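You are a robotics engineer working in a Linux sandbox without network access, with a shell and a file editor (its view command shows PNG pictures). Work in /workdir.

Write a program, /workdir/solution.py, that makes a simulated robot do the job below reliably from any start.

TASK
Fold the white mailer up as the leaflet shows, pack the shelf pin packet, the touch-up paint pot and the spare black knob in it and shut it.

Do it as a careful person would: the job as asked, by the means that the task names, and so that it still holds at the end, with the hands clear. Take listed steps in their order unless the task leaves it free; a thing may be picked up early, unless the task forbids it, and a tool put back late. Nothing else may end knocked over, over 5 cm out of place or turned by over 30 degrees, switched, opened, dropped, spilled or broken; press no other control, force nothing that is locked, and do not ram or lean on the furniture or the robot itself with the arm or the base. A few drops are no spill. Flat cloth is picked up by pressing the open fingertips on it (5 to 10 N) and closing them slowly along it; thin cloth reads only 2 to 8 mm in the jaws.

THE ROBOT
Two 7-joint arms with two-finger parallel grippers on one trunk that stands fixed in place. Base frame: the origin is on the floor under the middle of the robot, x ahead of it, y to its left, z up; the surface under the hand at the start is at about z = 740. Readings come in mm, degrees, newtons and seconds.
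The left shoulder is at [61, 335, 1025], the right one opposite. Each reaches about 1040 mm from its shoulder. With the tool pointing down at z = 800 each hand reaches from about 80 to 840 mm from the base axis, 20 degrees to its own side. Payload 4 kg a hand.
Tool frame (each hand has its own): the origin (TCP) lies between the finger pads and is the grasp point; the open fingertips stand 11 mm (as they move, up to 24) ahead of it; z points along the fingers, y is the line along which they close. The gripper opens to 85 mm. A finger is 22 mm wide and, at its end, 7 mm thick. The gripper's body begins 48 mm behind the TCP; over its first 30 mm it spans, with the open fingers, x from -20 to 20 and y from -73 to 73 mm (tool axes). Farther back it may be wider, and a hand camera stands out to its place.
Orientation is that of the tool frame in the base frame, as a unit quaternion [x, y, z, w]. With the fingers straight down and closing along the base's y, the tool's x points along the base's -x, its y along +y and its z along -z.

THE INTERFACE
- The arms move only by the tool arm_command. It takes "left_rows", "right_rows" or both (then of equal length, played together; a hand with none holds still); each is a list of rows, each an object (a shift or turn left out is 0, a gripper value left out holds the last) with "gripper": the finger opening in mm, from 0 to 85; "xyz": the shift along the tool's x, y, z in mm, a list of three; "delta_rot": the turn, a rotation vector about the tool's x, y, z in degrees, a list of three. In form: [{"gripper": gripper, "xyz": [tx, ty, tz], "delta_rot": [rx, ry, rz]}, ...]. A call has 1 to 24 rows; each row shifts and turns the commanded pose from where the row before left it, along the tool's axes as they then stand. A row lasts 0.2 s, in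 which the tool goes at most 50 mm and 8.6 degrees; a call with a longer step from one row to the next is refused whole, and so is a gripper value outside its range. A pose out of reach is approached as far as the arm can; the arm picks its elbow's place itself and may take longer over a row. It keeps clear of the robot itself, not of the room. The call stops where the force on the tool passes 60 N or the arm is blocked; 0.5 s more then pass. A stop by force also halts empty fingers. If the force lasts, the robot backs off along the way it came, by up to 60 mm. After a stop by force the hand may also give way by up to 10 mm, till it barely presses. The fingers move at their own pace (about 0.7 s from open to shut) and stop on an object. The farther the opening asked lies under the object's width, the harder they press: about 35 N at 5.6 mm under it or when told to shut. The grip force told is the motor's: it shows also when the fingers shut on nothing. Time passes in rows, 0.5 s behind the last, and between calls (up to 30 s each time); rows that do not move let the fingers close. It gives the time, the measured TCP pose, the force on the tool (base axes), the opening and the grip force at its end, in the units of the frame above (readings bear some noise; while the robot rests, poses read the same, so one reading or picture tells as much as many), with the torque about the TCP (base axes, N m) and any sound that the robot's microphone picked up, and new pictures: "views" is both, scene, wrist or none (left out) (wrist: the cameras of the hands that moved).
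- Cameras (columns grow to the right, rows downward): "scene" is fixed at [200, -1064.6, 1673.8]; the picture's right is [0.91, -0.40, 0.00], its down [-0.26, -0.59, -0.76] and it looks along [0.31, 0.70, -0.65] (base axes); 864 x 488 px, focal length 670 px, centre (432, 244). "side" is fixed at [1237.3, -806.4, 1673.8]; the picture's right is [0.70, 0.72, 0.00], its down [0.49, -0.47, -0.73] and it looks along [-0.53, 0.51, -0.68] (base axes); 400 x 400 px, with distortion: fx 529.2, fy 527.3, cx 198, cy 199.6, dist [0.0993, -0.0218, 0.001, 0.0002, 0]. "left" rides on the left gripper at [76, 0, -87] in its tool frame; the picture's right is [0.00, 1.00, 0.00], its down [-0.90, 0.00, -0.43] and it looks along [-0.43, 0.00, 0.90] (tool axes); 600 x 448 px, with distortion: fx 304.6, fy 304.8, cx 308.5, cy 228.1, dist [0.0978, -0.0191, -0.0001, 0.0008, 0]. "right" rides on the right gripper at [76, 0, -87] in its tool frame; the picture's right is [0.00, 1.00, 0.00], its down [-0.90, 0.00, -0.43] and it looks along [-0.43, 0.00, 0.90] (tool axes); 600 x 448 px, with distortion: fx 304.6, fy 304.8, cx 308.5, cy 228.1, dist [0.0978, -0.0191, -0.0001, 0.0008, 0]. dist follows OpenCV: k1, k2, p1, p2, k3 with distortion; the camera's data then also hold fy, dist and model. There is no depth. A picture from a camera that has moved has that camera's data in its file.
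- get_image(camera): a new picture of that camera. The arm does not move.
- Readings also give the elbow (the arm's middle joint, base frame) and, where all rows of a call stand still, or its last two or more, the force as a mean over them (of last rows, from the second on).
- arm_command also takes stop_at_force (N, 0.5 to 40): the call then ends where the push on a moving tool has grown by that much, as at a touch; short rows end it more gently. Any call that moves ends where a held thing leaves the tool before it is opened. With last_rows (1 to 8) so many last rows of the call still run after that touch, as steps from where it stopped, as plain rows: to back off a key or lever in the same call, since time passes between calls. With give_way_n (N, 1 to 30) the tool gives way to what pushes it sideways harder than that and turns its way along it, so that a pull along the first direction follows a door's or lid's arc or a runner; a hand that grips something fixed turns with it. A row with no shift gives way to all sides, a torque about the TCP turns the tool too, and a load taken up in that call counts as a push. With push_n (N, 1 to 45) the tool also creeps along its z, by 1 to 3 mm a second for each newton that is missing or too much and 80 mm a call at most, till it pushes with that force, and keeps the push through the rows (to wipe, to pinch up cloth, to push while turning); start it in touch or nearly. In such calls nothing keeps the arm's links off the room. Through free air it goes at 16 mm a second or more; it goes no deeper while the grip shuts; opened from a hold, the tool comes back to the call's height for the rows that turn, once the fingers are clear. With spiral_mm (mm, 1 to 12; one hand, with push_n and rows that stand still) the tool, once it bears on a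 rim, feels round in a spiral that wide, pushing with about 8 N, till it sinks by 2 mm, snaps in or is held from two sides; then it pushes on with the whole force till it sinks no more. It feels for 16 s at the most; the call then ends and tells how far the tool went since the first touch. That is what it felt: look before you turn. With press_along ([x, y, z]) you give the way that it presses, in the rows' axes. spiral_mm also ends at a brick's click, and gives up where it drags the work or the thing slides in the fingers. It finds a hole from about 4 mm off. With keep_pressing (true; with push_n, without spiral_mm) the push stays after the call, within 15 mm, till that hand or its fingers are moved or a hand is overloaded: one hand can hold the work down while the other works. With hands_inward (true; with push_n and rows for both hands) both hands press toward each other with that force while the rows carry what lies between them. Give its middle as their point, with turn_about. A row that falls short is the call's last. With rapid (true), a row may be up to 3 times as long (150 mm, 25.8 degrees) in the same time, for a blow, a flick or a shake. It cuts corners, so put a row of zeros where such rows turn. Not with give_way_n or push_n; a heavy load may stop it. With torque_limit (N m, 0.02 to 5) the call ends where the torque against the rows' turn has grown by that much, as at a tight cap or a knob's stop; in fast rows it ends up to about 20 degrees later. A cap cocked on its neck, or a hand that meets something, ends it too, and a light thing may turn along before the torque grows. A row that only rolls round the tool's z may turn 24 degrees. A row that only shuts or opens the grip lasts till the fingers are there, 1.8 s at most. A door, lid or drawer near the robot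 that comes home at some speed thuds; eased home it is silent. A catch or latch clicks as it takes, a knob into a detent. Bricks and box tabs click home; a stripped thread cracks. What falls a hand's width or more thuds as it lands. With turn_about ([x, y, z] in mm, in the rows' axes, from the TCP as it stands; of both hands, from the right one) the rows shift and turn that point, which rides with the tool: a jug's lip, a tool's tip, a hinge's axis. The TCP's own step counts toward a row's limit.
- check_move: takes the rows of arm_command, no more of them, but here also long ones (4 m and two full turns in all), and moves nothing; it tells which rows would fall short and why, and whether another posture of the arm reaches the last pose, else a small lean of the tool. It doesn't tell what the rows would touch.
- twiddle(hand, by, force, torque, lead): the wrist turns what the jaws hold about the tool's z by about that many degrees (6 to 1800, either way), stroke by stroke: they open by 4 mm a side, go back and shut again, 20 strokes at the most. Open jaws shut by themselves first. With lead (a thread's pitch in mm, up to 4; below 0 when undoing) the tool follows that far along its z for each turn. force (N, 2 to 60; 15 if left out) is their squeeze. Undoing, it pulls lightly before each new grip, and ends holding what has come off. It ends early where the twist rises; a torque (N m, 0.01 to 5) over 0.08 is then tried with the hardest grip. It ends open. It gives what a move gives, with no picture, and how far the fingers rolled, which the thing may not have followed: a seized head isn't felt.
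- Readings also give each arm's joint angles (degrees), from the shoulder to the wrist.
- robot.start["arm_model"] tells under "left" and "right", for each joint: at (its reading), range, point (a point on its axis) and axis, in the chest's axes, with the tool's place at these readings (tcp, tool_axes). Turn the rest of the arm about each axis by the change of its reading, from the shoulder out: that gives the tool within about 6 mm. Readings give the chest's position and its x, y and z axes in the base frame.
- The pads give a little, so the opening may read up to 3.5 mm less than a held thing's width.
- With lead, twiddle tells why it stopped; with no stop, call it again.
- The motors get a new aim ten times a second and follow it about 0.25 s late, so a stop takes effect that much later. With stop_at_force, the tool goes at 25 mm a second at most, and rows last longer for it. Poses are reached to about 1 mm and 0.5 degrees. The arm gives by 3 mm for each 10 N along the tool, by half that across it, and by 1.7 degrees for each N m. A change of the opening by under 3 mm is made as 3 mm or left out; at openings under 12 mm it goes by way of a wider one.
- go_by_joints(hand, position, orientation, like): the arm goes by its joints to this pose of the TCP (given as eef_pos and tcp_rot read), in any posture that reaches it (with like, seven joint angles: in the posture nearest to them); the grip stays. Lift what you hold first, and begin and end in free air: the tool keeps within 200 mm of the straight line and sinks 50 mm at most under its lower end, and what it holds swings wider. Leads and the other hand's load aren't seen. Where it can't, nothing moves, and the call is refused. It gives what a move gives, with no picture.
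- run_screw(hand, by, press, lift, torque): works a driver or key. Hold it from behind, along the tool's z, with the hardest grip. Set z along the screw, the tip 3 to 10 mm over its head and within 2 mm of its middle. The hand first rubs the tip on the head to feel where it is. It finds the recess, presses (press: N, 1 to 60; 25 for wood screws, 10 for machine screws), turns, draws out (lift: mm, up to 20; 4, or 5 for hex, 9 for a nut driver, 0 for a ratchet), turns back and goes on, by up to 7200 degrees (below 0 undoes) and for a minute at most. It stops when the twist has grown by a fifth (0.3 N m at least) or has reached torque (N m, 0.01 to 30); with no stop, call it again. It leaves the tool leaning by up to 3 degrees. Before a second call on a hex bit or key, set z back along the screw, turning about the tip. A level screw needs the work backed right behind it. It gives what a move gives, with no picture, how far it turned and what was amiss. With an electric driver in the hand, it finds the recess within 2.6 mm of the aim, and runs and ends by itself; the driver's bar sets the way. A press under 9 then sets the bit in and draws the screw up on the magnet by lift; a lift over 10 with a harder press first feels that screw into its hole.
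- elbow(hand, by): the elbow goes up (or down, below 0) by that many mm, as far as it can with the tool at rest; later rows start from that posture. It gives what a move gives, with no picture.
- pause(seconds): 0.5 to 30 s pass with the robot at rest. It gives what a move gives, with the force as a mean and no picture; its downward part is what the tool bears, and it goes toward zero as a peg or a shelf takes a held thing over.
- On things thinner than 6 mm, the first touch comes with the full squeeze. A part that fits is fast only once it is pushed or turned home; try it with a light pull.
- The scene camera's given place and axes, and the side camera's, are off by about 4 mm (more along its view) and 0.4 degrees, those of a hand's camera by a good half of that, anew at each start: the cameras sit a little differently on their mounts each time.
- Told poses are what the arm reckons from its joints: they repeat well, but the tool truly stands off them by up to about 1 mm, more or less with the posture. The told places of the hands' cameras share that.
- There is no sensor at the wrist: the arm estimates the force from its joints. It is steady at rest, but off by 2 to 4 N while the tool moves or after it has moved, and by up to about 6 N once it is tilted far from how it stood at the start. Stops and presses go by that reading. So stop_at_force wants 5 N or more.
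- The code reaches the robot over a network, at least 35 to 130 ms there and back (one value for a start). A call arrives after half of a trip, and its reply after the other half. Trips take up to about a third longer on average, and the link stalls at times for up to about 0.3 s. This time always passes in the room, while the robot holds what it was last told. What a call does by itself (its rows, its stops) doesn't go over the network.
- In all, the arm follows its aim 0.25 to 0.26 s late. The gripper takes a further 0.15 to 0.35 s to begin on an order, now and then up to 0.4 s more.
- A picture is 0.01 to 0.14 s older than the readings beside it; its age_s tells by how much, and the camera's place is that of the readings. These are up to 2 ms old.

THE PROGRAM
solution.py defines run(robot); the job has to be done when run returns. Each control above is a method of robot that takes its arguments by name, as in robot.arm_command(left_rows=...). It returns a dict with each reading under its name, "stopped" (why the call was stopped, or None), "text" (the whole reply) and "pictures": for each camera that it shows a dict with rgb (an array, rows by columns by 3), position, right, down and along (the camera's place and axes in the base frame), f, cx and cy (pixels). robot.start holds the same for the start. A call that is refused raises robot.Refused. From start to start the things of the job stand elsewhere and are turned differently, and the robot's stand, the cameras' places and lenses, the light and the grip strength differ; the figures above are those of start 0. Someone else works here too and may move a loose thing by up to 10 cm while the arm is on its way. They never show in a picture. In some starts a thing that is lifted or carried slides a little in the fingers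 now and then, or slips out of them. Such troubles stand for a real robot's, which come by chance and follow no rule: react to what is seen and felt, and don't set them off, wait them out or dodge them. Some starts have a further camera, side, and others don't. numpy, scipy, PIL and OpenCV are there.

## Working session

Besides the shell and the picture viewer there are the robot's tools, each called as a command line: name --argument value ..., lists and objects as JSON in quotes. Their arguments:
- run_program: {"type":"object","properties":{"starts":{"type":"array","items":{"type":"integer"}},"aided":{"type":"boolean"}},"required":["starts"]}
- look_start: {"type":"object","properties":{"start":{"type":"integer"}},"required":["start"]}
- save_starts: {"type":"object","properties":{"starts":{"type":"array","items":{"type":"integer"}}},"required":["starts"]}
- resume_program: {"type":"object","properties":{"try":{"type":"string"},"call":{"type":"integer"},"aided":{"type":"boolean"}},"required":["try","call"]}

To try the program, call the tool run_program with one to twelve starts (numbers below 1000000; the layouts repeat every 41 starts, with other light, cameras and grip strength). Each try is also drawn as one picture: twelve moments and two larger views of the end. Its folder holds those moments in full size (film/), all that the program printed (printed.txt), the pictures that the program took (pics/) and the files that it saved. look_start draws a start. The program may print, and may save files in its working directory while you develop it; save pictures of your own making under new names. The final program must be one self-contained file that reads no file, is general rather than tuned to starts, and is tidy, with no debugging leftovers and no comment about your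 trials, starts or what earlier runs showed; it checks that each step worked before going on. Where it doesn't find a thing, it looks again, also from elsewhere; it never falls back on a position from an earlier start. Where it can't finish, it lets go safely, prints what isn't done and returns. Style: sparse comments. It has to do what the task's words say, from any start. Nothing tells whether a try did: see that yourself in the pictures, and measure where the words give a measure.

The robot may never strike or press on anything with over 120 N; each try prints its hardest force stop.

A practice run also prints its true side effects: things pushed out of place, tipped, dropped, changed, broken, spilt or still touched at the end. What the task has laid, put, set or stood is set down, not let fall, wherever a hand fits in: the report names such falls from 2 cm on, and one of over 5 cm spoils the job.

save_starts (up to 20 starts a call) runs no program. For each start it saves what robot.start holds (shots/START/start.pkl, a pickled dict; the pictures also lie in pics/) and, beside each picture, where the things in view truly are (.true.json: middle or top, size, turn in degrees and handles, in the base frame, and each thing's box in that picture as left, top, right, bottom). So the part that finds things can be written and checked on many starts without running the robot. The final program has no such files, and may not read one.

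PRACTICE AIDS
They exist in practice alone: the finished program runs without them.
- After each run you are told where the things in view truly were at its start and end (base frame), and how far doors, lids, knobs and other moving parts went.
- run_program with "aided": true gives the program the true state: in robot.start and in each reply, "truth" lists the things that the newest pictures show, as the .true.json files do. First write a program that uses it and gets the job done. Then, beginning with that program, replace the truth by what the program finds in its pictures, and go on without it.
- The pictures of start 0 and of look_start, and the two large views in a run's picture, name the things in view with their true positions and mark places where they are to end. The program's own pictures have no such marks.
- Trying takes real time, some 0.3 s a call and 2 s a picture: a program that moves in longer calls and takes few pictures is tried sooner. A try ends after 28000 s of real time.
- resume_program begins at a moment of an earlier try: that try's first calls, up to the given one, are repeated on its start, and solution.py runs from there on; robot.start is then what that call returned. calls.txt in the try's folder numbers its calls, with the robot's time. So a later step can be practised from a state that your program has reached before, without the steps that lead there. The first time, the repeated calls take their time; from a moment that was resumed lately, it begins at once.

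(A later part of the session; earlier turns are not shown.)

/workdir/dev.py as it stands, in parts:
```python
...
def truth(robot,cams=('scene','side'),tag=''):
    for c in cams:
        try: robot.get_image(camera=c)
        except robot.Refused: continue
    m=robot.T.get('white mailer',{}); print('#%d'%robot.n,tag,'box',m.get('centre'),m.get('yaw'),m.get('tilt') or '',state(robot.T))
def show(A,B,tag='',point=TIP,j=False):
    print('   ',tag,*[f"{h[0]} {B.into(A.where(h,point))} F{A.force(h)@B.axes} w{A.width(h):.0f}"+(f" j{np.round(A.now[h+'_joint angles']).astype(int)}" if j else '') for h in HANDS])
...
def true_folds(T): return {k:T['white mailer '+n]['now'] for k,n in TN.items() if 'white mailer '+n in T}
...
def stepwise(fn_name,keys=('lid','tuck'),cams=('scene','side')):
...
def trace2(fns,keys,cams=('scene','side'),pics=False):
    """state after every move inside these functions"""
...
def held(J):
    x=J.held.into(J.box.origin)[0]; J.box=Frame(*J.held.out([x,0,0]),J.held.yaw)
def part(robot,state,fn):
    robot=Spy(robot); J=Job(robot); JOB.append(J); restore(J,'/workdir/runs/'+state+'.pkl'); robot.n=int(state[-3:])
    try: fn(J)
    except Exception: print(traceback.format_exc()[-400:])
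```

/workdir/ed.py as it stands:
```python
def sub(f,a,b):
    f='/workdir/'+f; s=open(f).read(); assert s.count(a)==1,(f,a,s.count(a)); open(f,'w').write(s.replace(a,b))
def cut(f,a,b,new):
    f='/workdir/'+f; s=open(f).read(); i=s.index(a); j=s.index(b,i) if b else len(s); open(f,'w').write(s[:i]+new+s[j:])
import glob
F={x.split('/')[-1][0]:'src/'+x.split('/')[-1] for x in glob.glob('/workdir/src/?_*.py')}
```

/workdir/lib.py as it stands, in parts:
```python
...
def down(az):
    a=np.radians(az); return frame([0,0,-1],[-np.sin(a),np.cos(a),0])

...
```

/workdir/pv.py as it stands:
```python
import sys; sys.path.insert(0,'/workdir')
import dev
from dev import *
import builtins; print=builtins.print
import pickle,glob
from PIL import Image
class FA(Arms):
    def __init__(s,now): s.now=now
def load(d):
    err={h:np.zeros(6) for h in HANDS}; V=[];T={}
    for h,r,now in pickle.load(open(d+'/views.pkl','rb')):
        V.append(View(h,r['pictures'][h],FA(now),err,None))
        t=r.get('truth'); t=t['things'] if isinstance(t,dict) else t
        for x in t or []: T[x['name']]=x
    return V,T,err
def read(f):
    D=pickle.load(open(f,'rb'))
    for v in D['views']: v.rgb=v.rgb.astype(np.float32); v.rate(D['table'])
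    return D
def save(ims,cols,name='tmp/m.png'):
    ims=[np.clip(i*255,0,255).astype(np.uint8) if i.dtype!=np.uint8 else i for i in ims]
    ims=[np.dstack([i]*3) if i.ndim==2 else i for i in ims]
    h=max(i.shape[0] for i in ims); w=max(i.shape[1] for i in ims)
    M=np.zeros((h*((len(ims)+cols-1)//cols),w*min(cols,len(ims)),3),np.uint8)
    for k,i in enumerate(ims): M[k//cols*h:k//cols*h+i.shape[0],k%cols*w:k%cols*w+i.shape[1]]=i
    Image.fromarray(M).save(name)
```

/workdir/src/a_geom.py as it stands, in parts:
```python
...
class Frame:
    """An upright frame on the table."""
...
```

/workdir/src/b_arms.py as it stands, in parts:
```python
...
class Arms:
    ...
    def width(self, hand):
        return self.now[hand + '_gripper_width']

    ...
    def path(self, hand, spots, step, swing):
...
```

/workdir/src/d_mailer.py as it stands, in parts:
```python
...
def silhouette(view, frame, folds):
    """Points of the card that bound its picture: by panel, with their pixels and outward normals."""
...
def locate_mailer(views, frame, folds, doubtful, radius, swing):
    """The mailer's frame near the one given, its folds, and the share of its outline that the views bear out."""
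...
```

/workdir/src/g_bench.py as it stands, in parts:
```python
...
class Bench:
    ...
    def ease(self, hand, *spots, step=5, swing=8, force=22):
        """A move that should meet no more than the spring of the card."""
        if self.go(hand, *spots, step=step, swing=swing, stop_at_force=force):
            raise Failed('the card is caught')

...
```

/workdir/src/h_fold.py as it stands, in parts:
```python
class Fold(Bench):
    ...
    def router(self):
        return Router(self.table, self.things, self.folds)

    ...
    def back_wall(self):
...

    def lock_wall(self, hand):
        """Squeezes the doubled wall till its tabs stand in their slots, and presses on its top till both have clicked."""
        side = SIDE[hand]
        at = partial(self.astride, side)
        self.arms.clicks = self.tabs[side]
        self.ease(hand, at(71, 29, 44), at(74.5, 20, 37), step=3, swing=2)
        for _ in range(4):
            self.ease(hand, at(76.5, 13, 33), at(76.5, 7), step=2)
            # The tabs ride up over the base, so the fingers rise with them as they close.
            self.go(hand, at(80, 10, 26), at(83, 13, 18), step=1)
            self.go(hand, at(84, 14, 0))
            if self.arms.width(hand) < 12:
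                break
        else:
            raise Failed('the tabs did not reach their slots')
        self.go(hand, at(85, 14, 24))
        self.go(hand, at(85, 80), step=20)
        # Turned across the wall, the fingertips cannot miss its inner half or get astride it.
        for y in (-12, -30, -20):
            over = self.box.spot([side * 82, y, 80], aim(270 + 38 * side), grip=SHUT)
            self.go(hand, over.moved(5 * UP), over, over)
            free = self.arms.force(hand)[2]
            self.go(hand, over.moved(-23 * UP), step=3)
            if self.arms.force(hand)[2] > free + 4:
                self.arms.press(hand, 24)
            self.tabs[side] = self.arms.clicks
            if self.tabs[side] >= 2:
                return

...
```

resume_program --try "093_start8" --call 190 --aided true

```text
start 8: the program ran to its end; ended at 496 s after 19 calls; force stops 0; side effects: spares box front is still touched; picture: runs/098_start8/film.png
truly, at the start (base frame, mm): white mailer middle [659.0, -74.0, 741.0], turned 146.0 degrees; shelf pin packet middle [665.0, 178.0, 750.0], turned -28.0 degrees; white mailer inside top [657.0, -77.0, 743.0], turned 146.0 degrees; touch-up paint pot middle [465.0, 183.0, 755.0], turned 16.0 degrees; spare black knob middle [742.0, 176.0, 752.0], turned -45.0 degrees; white mailer right lid wing middle [482.0, -162.0, 741.0], turned to 0.0 degrees (shut 90.0, open 0.0); white mailer lid middle [565.0, -216.0, 741.0], turned to -0.0 degrees (shut 90.0, open 0.0); white mailer tuck flap middle [520.0, -283.0, 741.0], turned to -0.0 degrees (shut 90.0, open 0.0); white mailer back wall middle [611.0, -146.0, 741.0], turned to -0.0 degrees (shut 90.0, open 0.0); white mailer right back ear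 middle [521.0, -84.0, 741.0], turned to 0.0 degrees (shut 90.0, open 0.0); white mailer left lid wing middle [647.0, -271.0, 741.0], turned to 0.0 degrees (shut 90.0, open 0.0); white mailer left back ear middle [704.0, -205.0, 741.0], turned to 0.0 degrees (shut 90.0, open 0.0); white mailer right outer wall middle [561.0, -8.0, 741.0], turned to -0.0 degrees (shut 90.0, open 0.0); white mailer right wall top middle [533.0, 10.0, 741.0], turned to 0.0 degrees (shut 90.0, open 0.0); white mailer right inner wall middle [506.0, 28.0, 741.0], turned to 0.0 degrees (shut 90.0, open 0.0); white mailer left outer wall middle [757.0, -139.0, 741.0], turned to -0.0 degrees (shut 90.0, open 0.0)
truly, at the end (base frame, mm): white mailer middle [547.0, -136.0, 744.0], turned 90.0 degrees; shelf pin packet middle [665.0, 178.0, 750.0], turned -28.0 degrees; white mailer inside top [543.0, -136.0, 745.0], turned 90.0 degrees; touch-up paint pot middle [465.0, 183.0, 755.0], turned 16.0 degrees; spare black knob middle [742.0, 176.0, 752.0], turned -45.0 degrees; white mailer left inner wall middle [546.0, -230.0, 805.0], turned to 62.2 degrees (shut 90.0, open 0.0); white mailer right front ear middle [617.0, -30.0, 769.0], turned to -32.9 degrees (shut 90.0, open 0.0); white mailer front wall middle [603.0, -136.0, 773.0], turned to 90.1 degrees (shut 90.0, open 0.0); white mailer left wall top middle [546.0, -259.0, 797.0], turned to 54.4 degrees (shut 90.0, open 0.0); white mailer left lid wing middle [479.0, -232.0, 861.0], turned to -1.5 degrees (shut 90.0, open 0.0); white mailer left front ear middle [578.0, -221.0, 774.0], turned to 89.1 degrees (shut 90.0, open 0.0); white mailer left back ear middle [512.0, -222.0, 776.0], turned to 86.9 degrees (shut 90.0, open 0.0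); white mailer left outer wall middle [546.0, -243.0, 770.0], turned to 51.5 degrees (shut 90.0, open 0.0); white mailer right outer wall middle [547.0, -19.0, 741.0], turned to 1.6 degrees (shut 90.0, open 0.0); white mailer lid middle [480.0, -133.0, 857.0], turned to -0.7 degrees (shut 90.0, open 0.0); white mailer right wall top middle [548.0, 14.0, 742.0], turned to 1.1 degrees (shut 90.0, open 0.0)
truly, parts that move: white mailer right lid wing turns from 90 (shut) to 0 (open) degrees: 0 at the start, 0 to 0 on the way, 0 at the end; white mailer lid turns from 90 (shut) to 0 (open) degrees: -0 at the start, -0.7 to -0 on the way, -0.7 at the end; white mailer tuck flap turns from 90 (shut) to 0 (open) degrees: -0 at the start, -0 to -0 on the way, -0 at the end; white mailer back wall turns from 90 (shut) to 0 (open) degrees: -0 at the start, -0 to 85.4 on the way, 85.4 at the end; white mailer right back ear turns from 90 (shut) to 0 (open) degrees: 0 at the start, 0 to 0 on the way, 0 at the end; white mailer left lid wing turns from 90 (shut) to 0 (open) degrees: 0 at the start, -1.5 to 0 on the way, -1.5 at the end; white mailer left back ear turns from 90 (shut) to 0 (open) degrees: 0 at the start, 0 to 89.6 on the way, 86.9 at the end; white mailer right outer wall turns from 90 (shut) to 0 (open) degrees: -0 at the start, -0 to 6.4 on the way, 1.6 at the end
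```

```bash
cd /workdir && ./L | cut -c1-200
```

```text
#167 open15 box [547.0, -137.0, 745.0] 90.0 2 bw=85 fw=91 Lbe=90 Lfe=90 Liw=104 Low=90 Lwt=70 Rfe=-33
    g4 l [ 40.9 -56.2  33.5] F[-2.2 -1.5  4.1] w3 r [-84.2   0.    9. ] F[ 1.7 -0.2 -1.2] w14
#169 up box [547.0, -139.0, 753.0] 90.0 7 Row=6
    g4 l [ 41.8 -57.2  36.5] F[ 0.5 -1.8  8.1] w3 r [-84.7  -0.3  29.1] F[-2.2 -0.1 -5.2] w14
#171 close8 box [547.0, -139.0, 753.0] 90.0 6 
    g24 l [ 42.  -57.   36.2] F[ 0.3 -1.3  9.2] w3 r [-84.1   0.   28.5] F[-2.1 -1.  -0.3] w14
#173 down22 box [548.0, -138.0, 750.0] 90.0 5 
    g16 l [ 42.2 -57.1  35.4] F[-0.7 -1.8  8.1] w3 r [-84.5  -0.9  24.7] F[-2.   0.6  0. ] w13
#175 down18 box [548.0, -137.0, 749.0] 90.0 4 Liw=107
    g14 l [ 42.8 -57.7  34.6] F[-0.9 -2.3  6.7] w3 r [-83.9  -0.9  21.4] F[-1.3  0.3 -0.1] w12
#177 down14 box [548.0, -136.0, 746.0] 90.0 2 Row=2
    g13 l [ 42.6 -57.   33.5] F[-2.  -1.8  5. ] w3 r [-84.   -0.6  16.2] F[-1.5 -0.9  1.3] w11
#179 down10 box [548.0, -135.0, 744.0] 90.0 1 
    g10 l [ 42.5 -56.8  32.5] F[-0.8 -1.9  3.5] w3 r [-83.7  -0.2  12.8] F[-0.1 -0.6  1.1] w10
#181 open box [547.0, -137.0, 745.0] 90.0 2 Liw=97
    g0 l [ 41.3 -56.3  32.9] F[-3.  -0.2  4.8] w3 r [-83.4  -0.3  16.2] F[ 1.5 -0.7 -2.4] w24
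#183 up box [547.0, -136.0, 744.0] 90.0 2 Lbe=87 Liw=62 Low=52 Lwt=54
    g0 l [ 41.8 -56.4  32.8] F[-0.9 -0.3  1.2] w3 r [-85.2  -0.1  82.3] F[ 0.9  0.3 -0.9] w24
```

```bash
cd /workdir && cat > solution.py <<'E'
import sys; sys.path.insert(0,'/workdir'); import dev
from dev import *
def run(robot):
    dev.VERBOSE=1
    def f(J):
        held(J); R=J.robot; A=J.arms; hand='right'; at=partial(J.astride,-1)
        def st(t):
            truth(R,('side',),tag=t); show(A,J.box,'g%.0f'%A.now['right_gripper_force'])
        J.ease(hand, at(71, 29, 44), at(74.5, 20, 37), step=3, swing=2)
        J.ease(hand, at(76.5, 13, 33), step=2); st('low')
        J.go(hand, at(80, 15, 26), at(83, 17, 18), step=1); st('18')
        J.go(hand, at(84, 17), at(84,17,0)); st('shut')
        J.go(hand, at(88, 17), step=1); st('out')
        J.go(hand, at(88, 17, 13)); st('13')
        J.go(hand, at(88, 12),step=1); st('down')
        J.go(hand, at(88, 8),step=1); st('down')
        J.go(hand, at(85, 8), at(85,8,24)); st('open')
        J.go(hand,at(85,80),step=10); st('up')
    dev.part(robot,'093_start8/state_164',f)
E
```

```text
(no output)
```

resume_program --try "093_start8" --call 185 --aided true

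```text
start 8: the program ran to its end; ended at 490 s after 19 calls; force stops 0; side effects: spares box front is still touched; picture: runs/099_start8/film.png
truly, at the start (base frame, mm): white mailer middle [659.0, -74.0, 741.0], turned 146.0 degrees; shelf pin packet middle [665.0, 178.0, 750.0], turned -28.0 degrees; white mailer inside top [657.0, -77.0, 743.0], turned 146.0 degrees; touch-up paint pot middle [465.0, 183.0, 755.0], turned 16.0 degrees; spare black knob middle [742.0, 176.0, 752.0], turned -45.0 degrees; white mailer right lid wing middle [482.0, -162.0, 741.0], turned to 0.0 degrees (shut 90.0, open 0.0); white mailer lid middle [565.0, -216.0, 741.0], turned to -0.0 degrees (shut 90.0, open 0.0); white mailer tuck flap middle [520.0, -283.0, 741.0], turned to -0.0 degrees (shut 90.0, open 0.0); white mailer back wall middle [611.0, -146.0, 741.0], turned to -0.0 degrees (shut 90.0, open 0.0); white mailer right back ear middle [521.0, -84.0, 741.0], turned to 0.0 degrees (shut 90.0, open 0.0); white mailer left lid wing middle [647.0, -271.0, 741.0], turned to 0.0 degrees (shut 90.0, open 0.0); white mailer left back ear middle [704.0, -205.0, 741.0], turned to 0.0 degrees (shut 90.0, open 0.0); white mailer right outer wall middle [561.0, -8.0, 741.0], turned to -0.0 degrees (shut 90.0, open 0.0); white mailer right wall top middle [533.0, 10.0, 741.0], turned to 0.0 degrees (shut 90.0, open 0.0); white mailer right inner wall middle [506.0, 28.0, 741.0], turned to 0.0 degrees (shut 90.0, open 0.0); white mailer left outer wall middle [757.0, -139.0, 741.0], turned to -0.0 degrees (shut 90.0, open 0.0)
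truly, at the end (base frame, mm): white mailer middle [547.0, -135.0, 741.0], turned 90.0 degrees; shelf pin packet middle [665.0, 178.0, 750.0], turned -28.0 degrees; white mailer inside top [543.0, -135.0, 743.0], turned 90.0 degrees; touch-up paint pot middle [465.0, 183.0, 755.0], turned 16.0 degrees; spare black knob middle [742.0, 176.0, 752.0], turned -45.0 degrees; white mailer left wall top middle [547.0, -221.0, 801.0], turned to 81.5 degrees (shut 90.0, open 0.0); white mailer right front ear middle [617.0, -29.0, 770.0], turned to -32.9 degrees (shut 90.0, open 0.0); white mailer front wall middle [604.0, -135.0, 771.0], turned to 89.8 degrees (shut 90.0, open 0.0); white mailer left lid wing middle [485.0, -234.0, 856.0], turned to -1.5 degrees (shut 90.0, open 0.0); white mailer left inner wall middle [547.0, -217.0, 773.0], turned to 97.7 degrees (shut 90.0, open 0.0); white mailer left outer wall middle [547.0, -224.0, 771.0], turned to 89.6 degrees (shut 90.0, open 0.0); white mailer left front ear middle [579.0, -220.0, 770.0], turned to 89.5 degrees (shut 90.0, open 0.0); white mailer left back ear middle [515.0, -220.0, 770.0], turned to 89.5 degrees (shut 90.0, open 0.0); white mailer right outer wall middle [547.0, -17.0, 742.0], turned to 0.8 degrees (shut 90.0, open 0.0); white mailer lid middle [486.0, -135.0, 855.0], turned to -1.0 degrees (shut 90.0, open 0.0); white mailer right wall top middle [547.0, 16.0, 742.0], turned to 1.2 degrees (shut 90.0, open 0.0)
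truly, parts that move: white mailer right lid wing turns from 90 (shut) to 0 (open) degrees: 0 at the start, 0 to 0.2 on the way, 0.2 at the end; white mailer lid turns from 90 (shut) to 0 (open) degrees: -0 at the start, -2.8 to 0.6 on the way, -1 at the end; white mailer tuck flap turns from 90 (shut) to 0 (open) degrees: -0 at the start, -0 to 0.9 on the way, 0.9 at the end; white mailer back wall turns from 90 (shut) to 0 (open) degrees: -0 at the start, -0 to 88.1 on the way, 88.1 at the end; white mailer right back ear turns from 90 (shut) to 0 (open) degrees: 0 at the start, -28.7 to 0 on the way, -28.1 at the end; white mailer left lid wing turns from 90 (shut) to 0 (open) degrees: 0 at the start, -15.2 to 0.7 on the way, -1.5 at the end; white mailer left back ear turns from 90 (shut) to 0 (open) degrees: 0 at the start, 0 to 93.4 on the way, 89.5 at the end; white mailer right outer wall turns from 90 (shut) to 0 (open) degrees: -0 at the start, -0 to 4.4 on the way, 0.8 at the end
```

```bash
cd /workdir && ./L | cut -c1-200
```

```text
#167 low box [547.0, -136.0, 742.0] 90.0  bw=86 fw=90 Lbe=89 Lfe=89 Liw=57 Low=89 Lwt=98 Rfe=-33
    g0 l [ 42.  -56.5  31.9] F[-3.9 -0.8  2. ] w3 r [-76.3   0.3  13. ] F[ 1.2 -1.5  1.1] w34
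#169 18 box [547.0, -138.0, 742.0] 90.0 1 Liw=81 Lwt=85
    g11 l [ 39.5 -56.2  32.4] F[-6.6 -0.7  2. ] w3 r [-81.8   0.6  16.4] F[ 4.8 -1.  -0.6] w21
#171 shut box [548.0, -135.0, 742.0] 90.0  Liw=110 Lwt=70
    g21 l [ 42.3 -56.9  31.8] F[-2.2 -1.3  2.1] w3 r [-84.5   0.4  16.5] F[ 1.7 -0.6 -0.9] w9
#173 out box [547.0, -137.0, 742.0] 90.0  
    g21 l [ 40.4 -56.3  32.2] F[-4.1 -1.9  2.5] w3 r [-86.5   0.3  16.6] F[ 5.3 -0.1 -0.9] w9
#175 13 box [547.0, -137.0, 742.0] 90.0  Liw=105 Lwt=75
    g2 l [ 41.1 -56.6  32.2] F[-3.9 -0.9  2.2] w3 r [-88.2   0.4  16.6] F[ 4.2 -0.5 -0.3] w14
   note #176  ['heard: click, click']
#177 down box [547.0, -136.0, 741.0] 90.0  Liw=100 Lwt=81
    g2 l [ 41.5 -56.8  32. ] F[-4.6 -1.6  1.6] w3 r [-87.8   0.3  12.2] F[ 3.8 -1.   2.7] w14
#179 down box [548.0, -136.0, 742.0] 90.0  
    g1 l [ 41.5 -56.8  32. ] F[-4.6 -1.2  2.3] w3 r [-87.9   0.1   7.8] F[ 3.1 -0.4  1.5] w14
#181 open box [547.0, -135.0, 741.0] 90.0  
    g0 l [ 42.4 -56.8  31.9] F[-2.4 -0.8  2.1] w3 r [-85.6   0.4   7.2] F[ 0.7 -0.4  0.1] w24
#183 up box [547.0, -135.0, 741.0] 90.0  
    g0 l [ 42.2 -56.7  31.9] F[-2.6 -0.6  2.1] w3 r [-85.3   0.4  79.9] F[ 0.1 -1.  -1.1] w24
```

```bash
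cd /workdir && ./R - <<'E'
from ed import *
cut(F['h'],"    def lock_wall(self, hand):","        # Turned across the wall",'''    def lock_wall(self, hand):
        """Squeezes the doubled wall till its tabs click into their slots, and presses its top flat."""
        side = SIDE[hand]
        at = partial(self.astride, side)
        self.arms.clicks = self.tabs[side]
        self.ease(hand, at(71, 29, 44), at(74.5, 20, 37), step=3, swing=2)
        for _ in range(4):
            self.ease(hand, at(76.5, 13, 33), step=2)
            # The tabs ride up over the base, so the fingers rise with them as they close.
            self.go(hand, at(80, 15, 26), at(83, 18, 18), step=1)
            self.go(hand, at(84, 18), at(84, 18, 0))
            if self.arms.width(hand) < 12:
                # The inner finger keeps the tabs over their slots and strokes them down.
                self.go(hand, at(89.5, 18), at(89.5, 18, 13), at(89.5, 8), at(85, 8), step=1)
            if self.arms.clicks:
                break
        self.go(hand, at(85, 12), at(85, 12, 26 if self.arms.clicks else 46))
        self.ease(hand, at(85, 80), force=14)
''')
E
sed -n '/def lock_wall/,/def check_hold/p' src/h_fold.py; cat tmp/t12.py; ./R tmp/t12.py 093_start8/read_061 093_start11/read_168 093_start11/read_193
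```

```text
    def lock_wall(self, hand):
        """Squeezes the doubled wall till its tabs click into their slots, and presses its top flat."""
        side = SIDE[hand]
        at = partial(self.astride, side)
        self.arms.clicks = self.tabs[side]
        self.ease(hand, at(71, 29, 44), at(74.5, 20, 37), step=3, swing=2)
        for _ in range(4):
            self.ease(hand, at(76.5, 13, 33), step=2)
            # The tabs ride up over the base, so the fingers rise with them as they close.
            self.go(hand, at(80, 15, 26), at(83, 18, 18), step=1)
            self.go(hand, at(84, 18), at(84, 18, 0))
            if self.arms.width(hand) < 12:
                # The inner finger keeps the tabs over their slots and strokes them down.
                self.go(hand, at(89.5, 18), at(89.5, 18, 13), at(89.5, 8), at(85, 8), step=1)
            if self.arms.clicks:
                break
        self.go(hand, at(85, 12), at(85, 12, 26 if self.arms.clicks else 46))
        self.ease(hand, at(85, 80), force=14)
        # Turned across the wall, the fingertips cannot miss its inner half or get astride it.
        for y in (-12, -30, -20):
            over = self.box.spot([side * 82, y, 80], aim(270 + 38 * side), grip=SHUT)
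            self.go(hand, over.moved(5 * UP), over, over)
            free = self.arms.force(hand)[2]
            self.go(hand, over.moved(-23 * UP), step=3)
            if self.arms.force(hand)[2] > free + 4:
                self.arms.press(hand, 24)
            self.tabs[side] = self.arms.clicks
            if self.tabs[side] >= 2:
                return

    def check_hold(self, hand, ears):
from pv import *
ims=[]
for f in sys.argv[1:]:
    D=read('runs/'+f+'.pkl'); V=D['views']; doubt=[[p] if not isinstance(p,list) else p for p in D['panels']]
    B,F,q=locate_mailer(V,D['box'],D['folds'],doubt,120,40); m=D['T']['white mailer']; Tb=Frame(*m['centre'][:2],TABLE,m['yaw'])
    for v in V:
        im=np.ascontiguousarray(np.clip(cv2.resize(v.rgb,None,fx=2,fy=2)*230,0,255).astype(np.uint8))
        for fr,fo,col in ((Tb,{**F,**true_folds(D['T'])},(0,0,255)),(B,F,(255,0,0))):
            pts,px,n=silhouette(v,fr,fo)
            for p,ok in zip(px,v.read(v.plain,px+5*n)>.99): cv2.circle(im,tuple(int(c) for c in p*2+.5),1,col if ok else (0,255,0),-1)
        c=np.clip(v.project(B.origin)*2,(260,200),(940,690)).astype(int); ims.append(im[c[1]-200:c[1]+200,c[0]-260:c[0]+260])
save(ims,3)
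```

View /workdir/tmp/m.png

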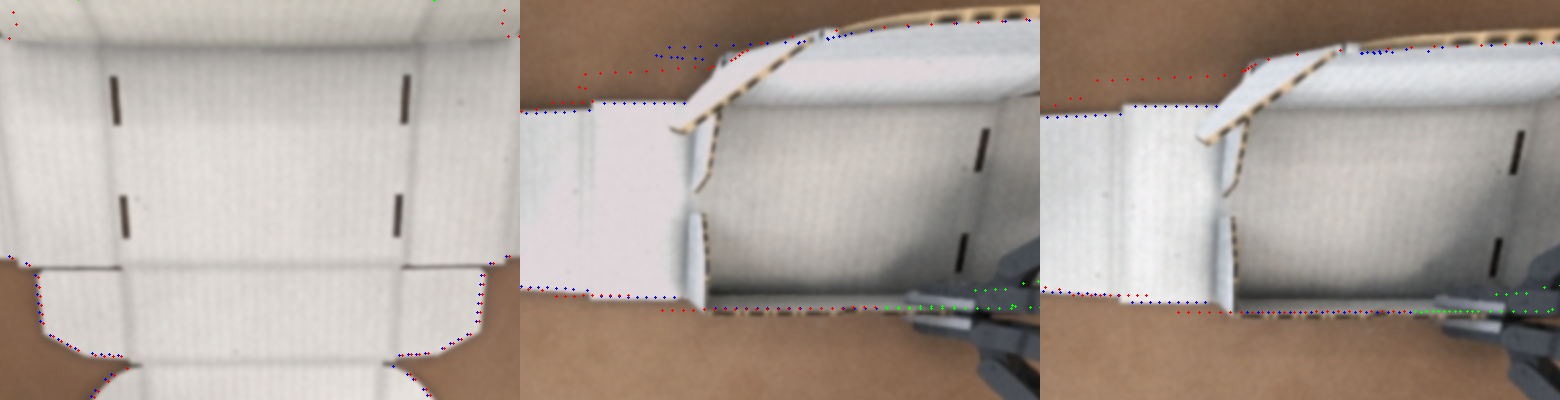

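```bash
cd /workdir && cat pv.py; cat > tmp/t16.py <<'E'
from pv import *
ims=[]
for f in sys.argv[1:]:
    D=read('runs/'+f+'.pkl'); V=D['views']; doubt=[[p] if not isinstance(p,list) else p for p in D['panels']]
    B,F,q=locate_mailer(V,D['box'],D['folds'],doubt,120,40); m=D['T']['white mailer']; Tb=Frame(*m['centre'][:2],TABLE,m['yaw'])
    for v in V:
        im=np.ascontiguousarray(np.clip(v.rgb*200,0,255).astype(np.uint8))
        for fr,fo,col in ((Tb,{**F,**true_folds(D['T'])},(0,0,255)),(B,F,(255,0,0))):
            pts,px,n=silhouette(v,fr,fo)
            for p,ok in zip(px,v.read(v.plain,px+5*n)>.99): cv2.circle(im,tuple(int(c) for c in p+.5),1,col if ok else (0,255,0),-1)
        ims.append(im); ims.append(np.repeat(((v.card+1)*127).astype(np.uint8)[...,None],3,2))
save(ims,2)
E
./R tmp/t16.py 093_start8/read_061 093_start11/read_148
```

```text
import sys; sys.path.insert(0,'/workdir')
import dev
from dev import *
import builtins; print=builtins.print
import pickle,glob
from PIL import Image
class FA(Arms):
    def __init__(s,now): s.now=now
def load(d):
    err={h:np.zeros(6) for h in HANDS}; V=[];T={}
    for h,r,now in pickle.load(open(d+'/views.pkl','rb')):
        V.append(View(h,r['pictures'][h],FA(now),err,None))
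        t=r.get('truth'); t=t['things'] if isinstance(t,dict) else t
        for x in t or []: T[x['name']]=x
    return V,T,err
def read(f):
    D=pickle.load(open(f,'rb'))
    for v in D['views']: v.rgb=v.rgb.astype(np.float32); v.rate(D['table'])
    return D
def save(ims,cols,name='tmp/m.png'):
    ims=[np.clip(i*255,0,255).astype(np.uint8) if i.dtype!=np.uint8 else i for i in ims]
    ims=[np.dstack([i]*3) if i.ndim==2 else i for i in ims]
    h=max(i.shape[0] for i in ims); w=max(i.shape[1] for i in ims)
    M=np.zeros((h*((len(ims)+cols-1)//cols),w*min(cols,len(ims)),3),np.uint8)
    for k,i in enumerate(ims): M[k//cols*h:k//cols*h+i.shape[0],k%cols*w:k%cols*w+i.shape[1]]=i
    Image.fromarray(M).save(name)
```

View /workdir/tmp/m.png

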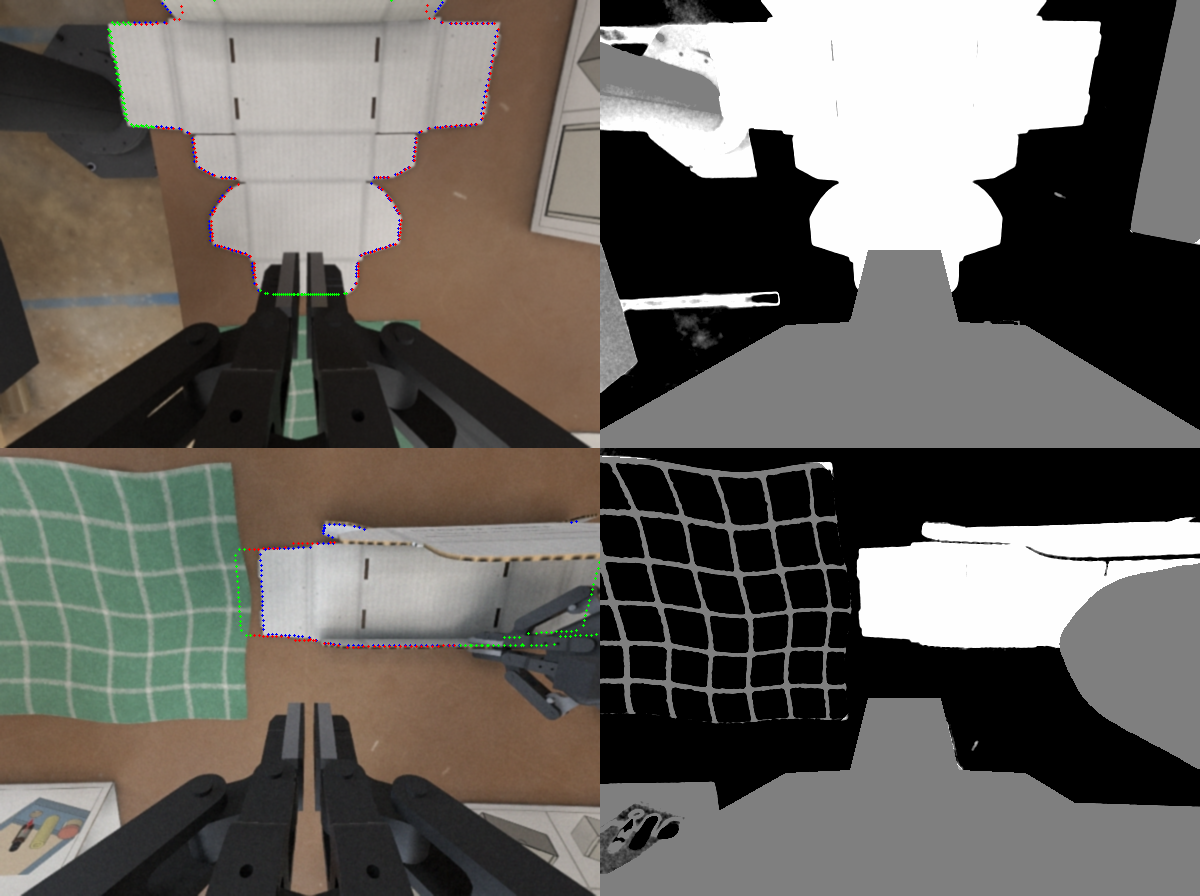

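```bash
cd /workdir && cat > solution.py <<'E'
import sys; sys.path.insert(0,'/workdir'); import dev
from dev import *
def run(robot):
    dev.AIDED=1
    trace2(('back_wall','push_wall'),['back','lid','tuck','front'])
    def f(J):
        J.back_wall()
    dev.part(robot,'093_start11/state_092',f)
E
```

```text
(no output)
```

resume_program --try "093_start11" --call 92 --aided true

```text
start 11: the program ran to its end; ended at 340 s after 130 calls; force stops 0; side effects: none; picture: runs/100_start11/film.png
truly, at the start (base frame, mm): white mailer middle [497.0, -114.0, 741.0], turned -82.0 degrees; shelf pin packet middle [713.0, 190.0, 750.0], turned 58.0 degrees; white mailer inside top [501.0, -113.0, 743.0], turned -82.0 degrees; touch-up paint pot middle [641.0, 102.0, 755.0], turned -179.0 degrees; spare black knob middle [583.0, 137.0, 752.0], turned -2.0 degrees; white mailer right outer wall middle [513.0, -230.0, 741.0], turned to -0.0 degrees (shut 90.0, open 0.0); white mailer right back ear middle [596.0, -211.0, 741.0], turned to 0.0 degrees (shut 90.0, open 0.0); white mailer right wall top middle [517.0, -263.0, 741.0], turned to 0.0 degrees (shut 90.0, open 0.0); white mailer back wall middle [583.0, -102.0, 741.0], turned to -0.0 degrees (shut 90.0, open 0.0); white mailer right front ear middle [428.0, -234.0, 741.0], turned to -0.0 degrees (shut 90.0, open 0.0); white mailer front wall middle [412.0, -125.0, 741.0], turned to 0.0 degrees (shut 90.0, open 0.0); white mailer right inner wall middle [521.0, -295.0, 741.0], turned to 0.0 degrees (shut 90.0, open 0.0); white mailer right lid wing middle [680.0, -189.0, 741.0], turned to 0.0 degrees (shut 90.0, open 0.0); white mailer lid middle [666.0, -91.0, 741.0], turned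 to -0.0 degrees (shut 90.0, open 0.0); white mailer left outer wall middle [481.0, 3.0, 741.0], turned to -0.0 degrees (shut 90.0, open 0.0); white mailer left back ear middle [566.0, 7.0, 741.0], turned to 0.0 degrees (shut 90.0, open 0.0)
truly, at the end (base frame, mm): white mailer middle [510.0, -21.0, 742.0], turned -175.0 degrees; shelf pin packet middle [713.0, 190.0, 750.0], turned 58.0 degrees; white mailer inside top [510.0, -25.0, 743.0], turned -175.0 degrees; touch-up paint pot middle [641.0, 102.0, 755.0], turned -179.0 degrees; spare black knob middle [583.0, 137.0, 752.0], turned -2.0 degrees; white mailer right lid wing middle [414.0, -61.0, 852.0], turned to 0.5 degrees (shut 90.0, open 0.0); white mailer right back ear middle [407.0, -94.0, 770.0], turned to -22.4 degrees (shut 90.0, open 0.0); white mailer right wall top middle [359.0, -33.0, 741.0], turned to -0.1 degrees (shut 90.0, open 0.0); white mailer right inner wall middle [327.0, -36.0, 742.0], turned to 0.5 degrees (shut 90.0, open 0.0); white mailer right front ear middle [395.0, 36.0, 768.0], turned to 0.1 degrees (shut 90.0, open 0.0); white mailer right outer wall middle [392.0, -31.0, 742.0], turned to -0.0 degrees (shut 90.0, open 0.0); white mailer lid middle [512.0, -53.0, 851.0], turned to 18.7 degrees (shut 90.0, open 0.0); white mailer tuck flap middle [510.0, -23.0, 926.0], turned to 1.1 degrees (shut 90.0, open 0.0); white mailer back wall middle [514.0, -76.0, 771.0], turned to 93.4 degrees (shut 90.0, open 0.0); white mailer front wall middle [505.0, 45.0, 769.0], turned to 70.7 degrees (shut 90.0, open 0.0); white mailer left back ear middle [622.0, -77.0, 770.0], turned to -22.4 degrees (shut 90.0, open 0.0)
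truly, parts that move: white mailer right outer wall turns from 90 (shut) to 0 (open) degrees: -0 at the start, -0.3 to 1.5 on the way, -0 at the end; white mailer right back ear turns from 90 (shut) to 0 (open) degrees: 0 at the start, -43.4 to 0.5 on the way, -22.4 at the end; white mailer right wall top turns from 90 (shut) to 0 (open) degrees: 0 at the start, -0.7 to 0.2 on the way, -0.1 at the end; white mailer back wall turns from 90 (shut) to 0 (open) degrees: -0 at the start, -0.2 to 151.8 on the way, 93.4 at the end; white mailer right front ear turns from 90 (shut) to 0 (open) degrees: -0 at the start, -0 to 0.2 on the way, 0.1 at the end; white mailer front wall turns from 90 (shut) to 0 (open) degrees: 0 at the start, 0 to 132.5 on the way, 70.7 at the end; white mailer right inner wall turns from 90 (shut) to 0 (open) degrees: 0 at the start, 0 to 1 on the way, 0.5 at the end; white mailer right lid wing turns from 90 (shut) to 0 (open) degrees: 0 at the start, 0 to 0.6 on the way, 0.5 at the end
```

```bash
cd /workdir && ./L | cut -c1-200; sed -n 92,130p runs/093_start11/calls.txt | awk '{printf "%s:%.1f ",$1,$2-p; p=$2}'
```

```text
 T#94 back_w 128 box [ 0 -1  2] 0  back=0 lid=0 tuck=0 front=78
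 T#97 back_w 128 l[ 74.9 -62.8 158.3] F[0 0 2] w46.4 box [ 0 -1  2] 0  back=0 lid=0 tuck=0 front=78
 T#100 back_w 128 l[ 52.4 -63.3  71.8] F[-1  0  2] w46.4 box [ 0 -1  2] 0  back=0 lid=0 tuck=0 front=78
 T#103 back_w 128 l[ 42.3 -62.8  32.6] F[-1  0  2] w46.4 box [ 0 -1  2] 0  back=0 lid=0 tuck=0 front=78
 T#106 back_w 128 l[ 41.4 -56.2  33.7] F[-3  0  1] w2.9 box [1 1 2] 0  back=0 lid=0 tuck=0 front=90
 T#109 back_w 129 l[ 41.4 -56.1  33.2] F[-1  0  3] w2.9 box [1 0 2] 0  back=0 lid=0 tuck=0 front=90
 T#112 back_w 130 l[ 41.4 -56.1  33.1] F[0 0 2] w24.0 box [1 0 2] 0  back=0 lid=0 tuck=0 front=79
 T#115 back_w 130 l[ 80.6 -56.2 178.6] F[0 0 1] w24.0 box [2 1 2] 1  back=0 lid=0 tuck=0 front=78
 T#117 back_w 131 box [2 1 2] 1  back=0 lid=0 tuck=0 front=78
 T#120 back_w 131 l[  18.1 -400.   280.7] F[ 1 -1  0] w4.0 box [2 1 2] 1  back=0 lid=0 tuck=0 front=78
 T#122 back_w 131 box [2 1 2] 1  back=0 lid=0 tuck=0 front=78
 T#125 back_w 131 r[ -0.7 125.5 278. ] F[ 0 -2  2] w3.2 box [2 1 2] 1  back=0 lid=0 tuck=0 front=78
#128 back_wall 507,-39,-179 q0.79 | err [ 0.8 -1.9 -0.2] fw=78
 T#130 back_w 133 box [ 1 -2  2] 0  back=0 lid=0 tuck=0 front=78
 T#134 back_w 133 l[ 19.5 -14.5 110.7] F[-1  2  0] w4.0 r[ 19.8 290.3 121.1] F[ 0 -1  0] w40.0 box [ 1 -2  2] 0  back=0 lid=0 tuck=0 front=78
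 T#137 back_w 134 l[ 20.8 -14.8  30.9] F[-1  2  1] w4.0 box [ 1 -2  2] 0  back=0 lid=0 tuck=0 front=78
 T#140 back_w 134 l[ 20.3 -14.3  12.7] F[0 1 3] w4.0 box [ 1 -2  2] 0  back=0 lid=0 tuck=0 front=78
 T#143 back_w 134 l[ 20.1 -14.    7. ] F[ 0 -1  8] w3.5 box [ 0 -2  1] 0  back=0 lid=0 tuck=0 front=78
 T#146 back_w 134 l[ 21.5 -13.3   4.7] F[ 1  0 11] w4.0 box [-2 -1  1] 0  back=0 lid=0 tuck=0 front=78
 T#149 back_w 134 l[ 21.  -13.3   4. ] F[ 3 -1 17] w4.8 box [-3 -1  1] 0  back=0 lid=0 tuck=0 front=78
 T#152 back_w 134 l[ 21.1 -13.3   3.9] F[ 5 -3 24] w5.6 box [-3 -1  1] 0  back=0 lid=0 tuck=0 front=78
 T#155 back_w 135 r[ 21.5 302.   11.1] F[ 0 -3  0] w40.0 box [-3 -1  1] 0  back=0 lid=-0 tuck=0 front=78
 T#159 back_w 135 r[ 19.4 272.6  10.1] F[0 0 0] w40.0 box [-3 -1  1] 0  back=4 lid=4 tuck=1 front=78
 T#162 back_w 135 r[ 19.1 257.3  22.7] F[ 1 -2 -1] w0.0 box [-3 -1  1] 0  back=7 lid=6 tuck=2 front=78
 T#165 back_w 136 l[ 19.1 -15.    6.6] F[-2  0  2] w4.0 box [-2 -3  2] 0 1 back=6 lid=5 tuck=2 front=78
 T#168 back_w 137 l[ 19.2 -15.   21.8] F[-1  1  0] w4.0 box [-2 -4  6] 0 4 back=3 lid=3 tuck=2 front=78
 T#171 back_w 138 l[ 19.2 -14.2  51.4] F[-1  2 -1] w4.0 box [-2 -4  6] 0 4 back=3 lid=3 tuck=2 front=78
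 T#174 back_w 139 l[139.4   0.8  33.3] F[ 0 -1  2] w4.0 box [-2 -5  6] 0 4 back=3 lid=3 tuck=2 front=78
 T#177 back_w 139 l[138.9   0.2  14.4] F[-1  0  1] w4.0 box [-2 -5  6] 0 4 back=3 lid=3 tuck=2 front=78
 T#180 back_w 139 l[139.    0.6   7.2] F[-1  0  3] w3.5 box [-2 -5  2] 0  back=7 lid=5 tuck=2 front=78
 T#183 back_w 139 l[140.7   1.4   3.6] F[ 1 -1  7] w4.8 box [-3 -5  2] 0  back=7 lid=6 tuck=2 front=78
 T#186 back_w 139 l[140.7   1.5   3.5] F[ 3 -2 15] w5.1 box [-3 -5  2] 0  back=7 lid=6 tuck=2 front=78
 T#189 back_w 139 l[140.7   1.5   3.3] F[ 5 -4 22] w6.1 box [-3 -5  2] 0  back=7 lid=6 tuck=2 front=78
 T#193 push_w 104 r[ 20.8  32.8 178.6] F[-1 -1  1] w4.0 box [ -3 -17   2] 4  back=90 lid=9 tuck=2 front=78
 T#196 push_w 104 r[ 20.4 135.  166.9] F[ 1 -1  1] w4.0 box [ -3 -17   2] 4  back=61 lid=4 tuck=2 front=78
 T#199 push_w 104 r[50.3  0.5 43.9] F[2 0 7] w4.8 box [ -3 -17   1] 4  back=137 lid=23 tuck=1 front=78
 T#202 push_w 104 r[51.8 -2.3 40. ] F[ 4  1 11] w0.0 box [ -3 -17   1] 4  back=141 lid=22 tuck=1 front=78
 T#205 push_w 104 r[51.1 -4.2 37.6] F[ 5  4 16] w0.0 box [ -3 -17   1] 4  back=145 lid=18 tuck=1 front=76
 T#208 push_w 104 r[51.4 -5.8 35.1] F[ 7  7 22] w0.0 box [ -3 -17   1] 4  back=147 lid=13 tuck=1 front=75
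 T#213 push_w 104 r[ 50.4 105.1  61.4] F[ 0 -3  1] w4.0 box [ -3 -17   2] 4  back=94 lid=19 tuck=1 front=71
 T#216 back_w 151 r[ 50.7 195.9 103.1] F[ 0 -3  0] w4.0 box [ -3 -17   2] 4  back=94 lid=19 tuck=1 front=71
 T#219 back_w 152 l[139.4   0.4   4.7] F[-1  3  2] w4.5 box [ -3 -17   1] 4  back=94 lid=19 tuck=1 front=71
 T#222 back_w 152 l[139.3   0.  123.6] F[1 1 1] w4.0 box [ -3 -18   2] 4  back=93 lid=19 tuck=1 front=71
92:221.3 93:5.6 94:1.0 95:1.2 96:1.4 97:1.3 98:1.0 99:1.0 100:1.0 101:1.4 102:5.5 103:4.2 104:2.8 105:2.5 106:5.3 107:1.7 108:2.3 109:1.4 110:1.7 111:1.0 112:1.1 113:0.8 114:2.6 115:3.0 116:1.8 117:4.5 118:1.4 119:1.3 120:0.8 121:20.6 122:1.6 123:2.5 124:1.3 125:1.2 126:1.3 127:1.7 128:5.0 129:4.1 130:3.6 
```

```bash
cd /workdir && grep -H "stands.*back=" runs/0[789]*/log.txt | sed 's/runs.//; s/.log.txt//' | cut -c1-170 | tail -30; grep -H "stands.*front=" runs/0[89]*/log.txt | sed 's/runs.//; s/.log.txt//' | cut -c1-140 | tail -24
```

```text
079_start15:#145 stands 601,-56,-180 q0.99 back=89 | err [-0.4 -0.9  0.2] bw=88 Lbe=-13 Lfe=-22 Rbe=-13
079_start3:#121 stands 526,-125,-177 q0.96 back=93 | err [ 0.3 -1.5  0.2] bw=92 fw=86 Lbe=-27 Rbe=-27
079_start7:#112 stands 551,-108,-179 q0.98 back=110 | err [-0.4 -0.3  0.3] bw=93 fw=85 Lbe=-24 Lfe=-21 lid=9 Rbe=-24
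080_start3:#119 stands 525,-123,-177 q0.98 back=91 | err [ 0.2 -1.4 -0.5] bw=91 Lbe=-23 Rbe=-23
080_start7:#113 stands 545,-110,-179 q1.00 back=92 | err [ 0.2 -0.7 -0.3] bw=90 Lbe=-14 Lfe=-21 lid=11 Rbe=-14
085_start1:#129 stands 507,-64,-178 q0.90 back=90 | err [-0.2  0.2  0.4] bw=88 Lbe=-13 Rbe=-13
085_start10:#124 stands NOT FOUND 597,-73,-179 q0.65 back=87 | err [ -7.  -12.6  -2.9] bw=96 fw=74 Lbe=-38 Lfe=-19 Rbe=-38
085_start10:#131 stands 604,-59,-176 q0.96 back=92 | err [ 0.3  1.1 -0. ] 
085_start15:#134 stands 598,-54,-179 q0.95 back=91 | err [-1.  -1.3 -0.3] bw=90 Lbe=-24 Lfe=-21 Rbe=-24
085_start2:#83 stands 561,-112,-171 q0.95 back=92 | err [-0.9 -0.5 -0.5] bw=93 fw=84 Lbe=-30 Lfe=-21 Rbe=-30
085_start22:#130 stands 508,-120,177 q0.94 back=91 | err [ 1.4  0.6 -0.5] bw=90 Lbe=-21 Rbe=-21
085_start4:#131 stands 553,-117,-180 q1.00 back=8 | err [-0.3 -0.1 -0.5] Lfe=-20
085_start4:#171 stands 556,-100,-179 q0.85 back=92 | err [-0.2 -0.5  0.2] bw=89 Lbe=-13 lid=7 Rbe=-13
085_start6:#134 stands 503,-11,180 q0.98 back=7 | err [ 0.4  0.4 -0.1] 
085_start6:#175 stands 506,-1,-179 q0.91 back=92 | err [-0.4 -0.2  0.3] bw=93 fw=79 Lbe=-28 Rbe=-28
085_start9:#123 stands 504,-68,-180 q0.96 back=89 | err [-0.2 -0.5  0.5] bw=88 Lbe=-13 Rbe=-13
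093_start11:#133 stands 508,-17,-175 q0.93 back=92 | err [-0.5 -1.1 -0.3] bw=91 fw=73 Lbe=-13 lid=21 Rbe=-13
093_start15:#144 stands 596,-53,179 q0.90 back=91 | err [-0.6 -0.5  0.2] bw=90 Lbe=-18 Lfe=-20 Rbe=-18
093_start22:#132 stands 511,-122,-180 q0.93 back=91 | err [0.9 0.1 0.1] bw=90 Lbe=-20 Rbe=-20
093_start6:#135 stands 498,-27,-180 q0.93 back=89 | err [-0.3 -0.3  0.2] bw=88 Lbe=-13 Rbe=-13
093_start8:#129 stands 632,-21,180 q0.83 back=92 | err [ 1.9 -0.2 -0.4] bw=93 Lbe=-29 Lfe=-33 Rbe=-29
093_start9:#148 stands 531,-80,-180 q0.98 back=88 | err [ 0.3 -0.3  0.1] bw=88 Lbe=-14 Lfe=-22 Rbe=-14
080_start3:#65 stands 530,-149,-179 q0.95 front=88 | err [ 0.1 -1.9 -0.3] fw=89 Rfe=-22
080_start7:#73 stands 542,-116,-180 q0.93 front=88 | err [-0.1 -0.8  0.3] fw=89 Rfe=-21
085_start1:#75 stands 497,-149,-177 q0.96 front=80 | err [-0.6  0.4  0.4] fw=81
085_start10:#80 stands 597,-73,-179 q0.91 front=88 | err [ 0.  -0.6  0.1] fw=88 Rfe=-19
085_start15:#95 stands 594,-64,-180 q0.93 front=88 | err [-0.9 -0.7  0.1] fw=89 Rfe=-21
085_start2:#41 stands 560,-120,-173 q0.97 front=88 | err [-1.6  0.2 -0.4] fw=89 Rfe=-21
085_start22:#93 stands 504,-126,177 q1.00 front=89 | err [-0.4  0.8 -0.1] fw=89 Lfe=-21 Rfe=-21
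085_start4:#78 stands 539,-164,-179 q0.92 front=90 | err [-1.5 -2.5 -0.2] fw=89 Rfe=-20
085_start6:#80 stands 487,-69,-178 q0.96 front=80 | err [-1.5 -1.1  0.4] fw=81
085_start9:#85 stands 502,-87,-180 q1.00 front=88 | err [ 1.7 -1.9  0.1] fw=89 Lfe=-22 Rfe=-22
093_start11:#80 stands 506,-61,-179 q0.94 front=78 | err [ 0.3 -2.3  0.1] fw=78
093_start15:#105 stands 593,-58,178 q0.94 front=88 | err [-0.5 -1.   0.4] fw=89 Rfe=-20
093_start22:#93 stands 504,-128,179 q1.00 front=88 | err [-0.6  0.7  0.2] fw=89 Lfe=-21 Rfe=-21
093_start6:#83 stands 487,-60,-179 q0.99 front=82 | err [-1.7 -1.  -0.5] fw=83
093_start8:#61 stands 622,-48,178 q0.90 front=15 | err [ 1.3 -0.6  0.2] fw=84
093_start8:#89 stands 627,-27,178 q0.94 front=88 | err [ 0.8 -1.   0.1] fw=93 Rfe=-33
093_start9:#96 stands 553,-75,-179 q0.95 front=88 | err [ 0.1 -0.3 -0.2] fw=89 Rfe=-22
```

```bash
cd /workdir && cat > solution.py <<'E'
import sys; sys.path.insert(0,'/workdir'); import dev
from dev import *
def run(robot):
    stepwise('push_wall',('back','lid','tuck',('ear',1,1)),('scene',))
    def f(J):
        J.router().__class__.gain=lambda *a:0
        J.back_wall()
    dev.part(robot,'093_start11/state_092',f)
E
```

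```text
(no output)
```

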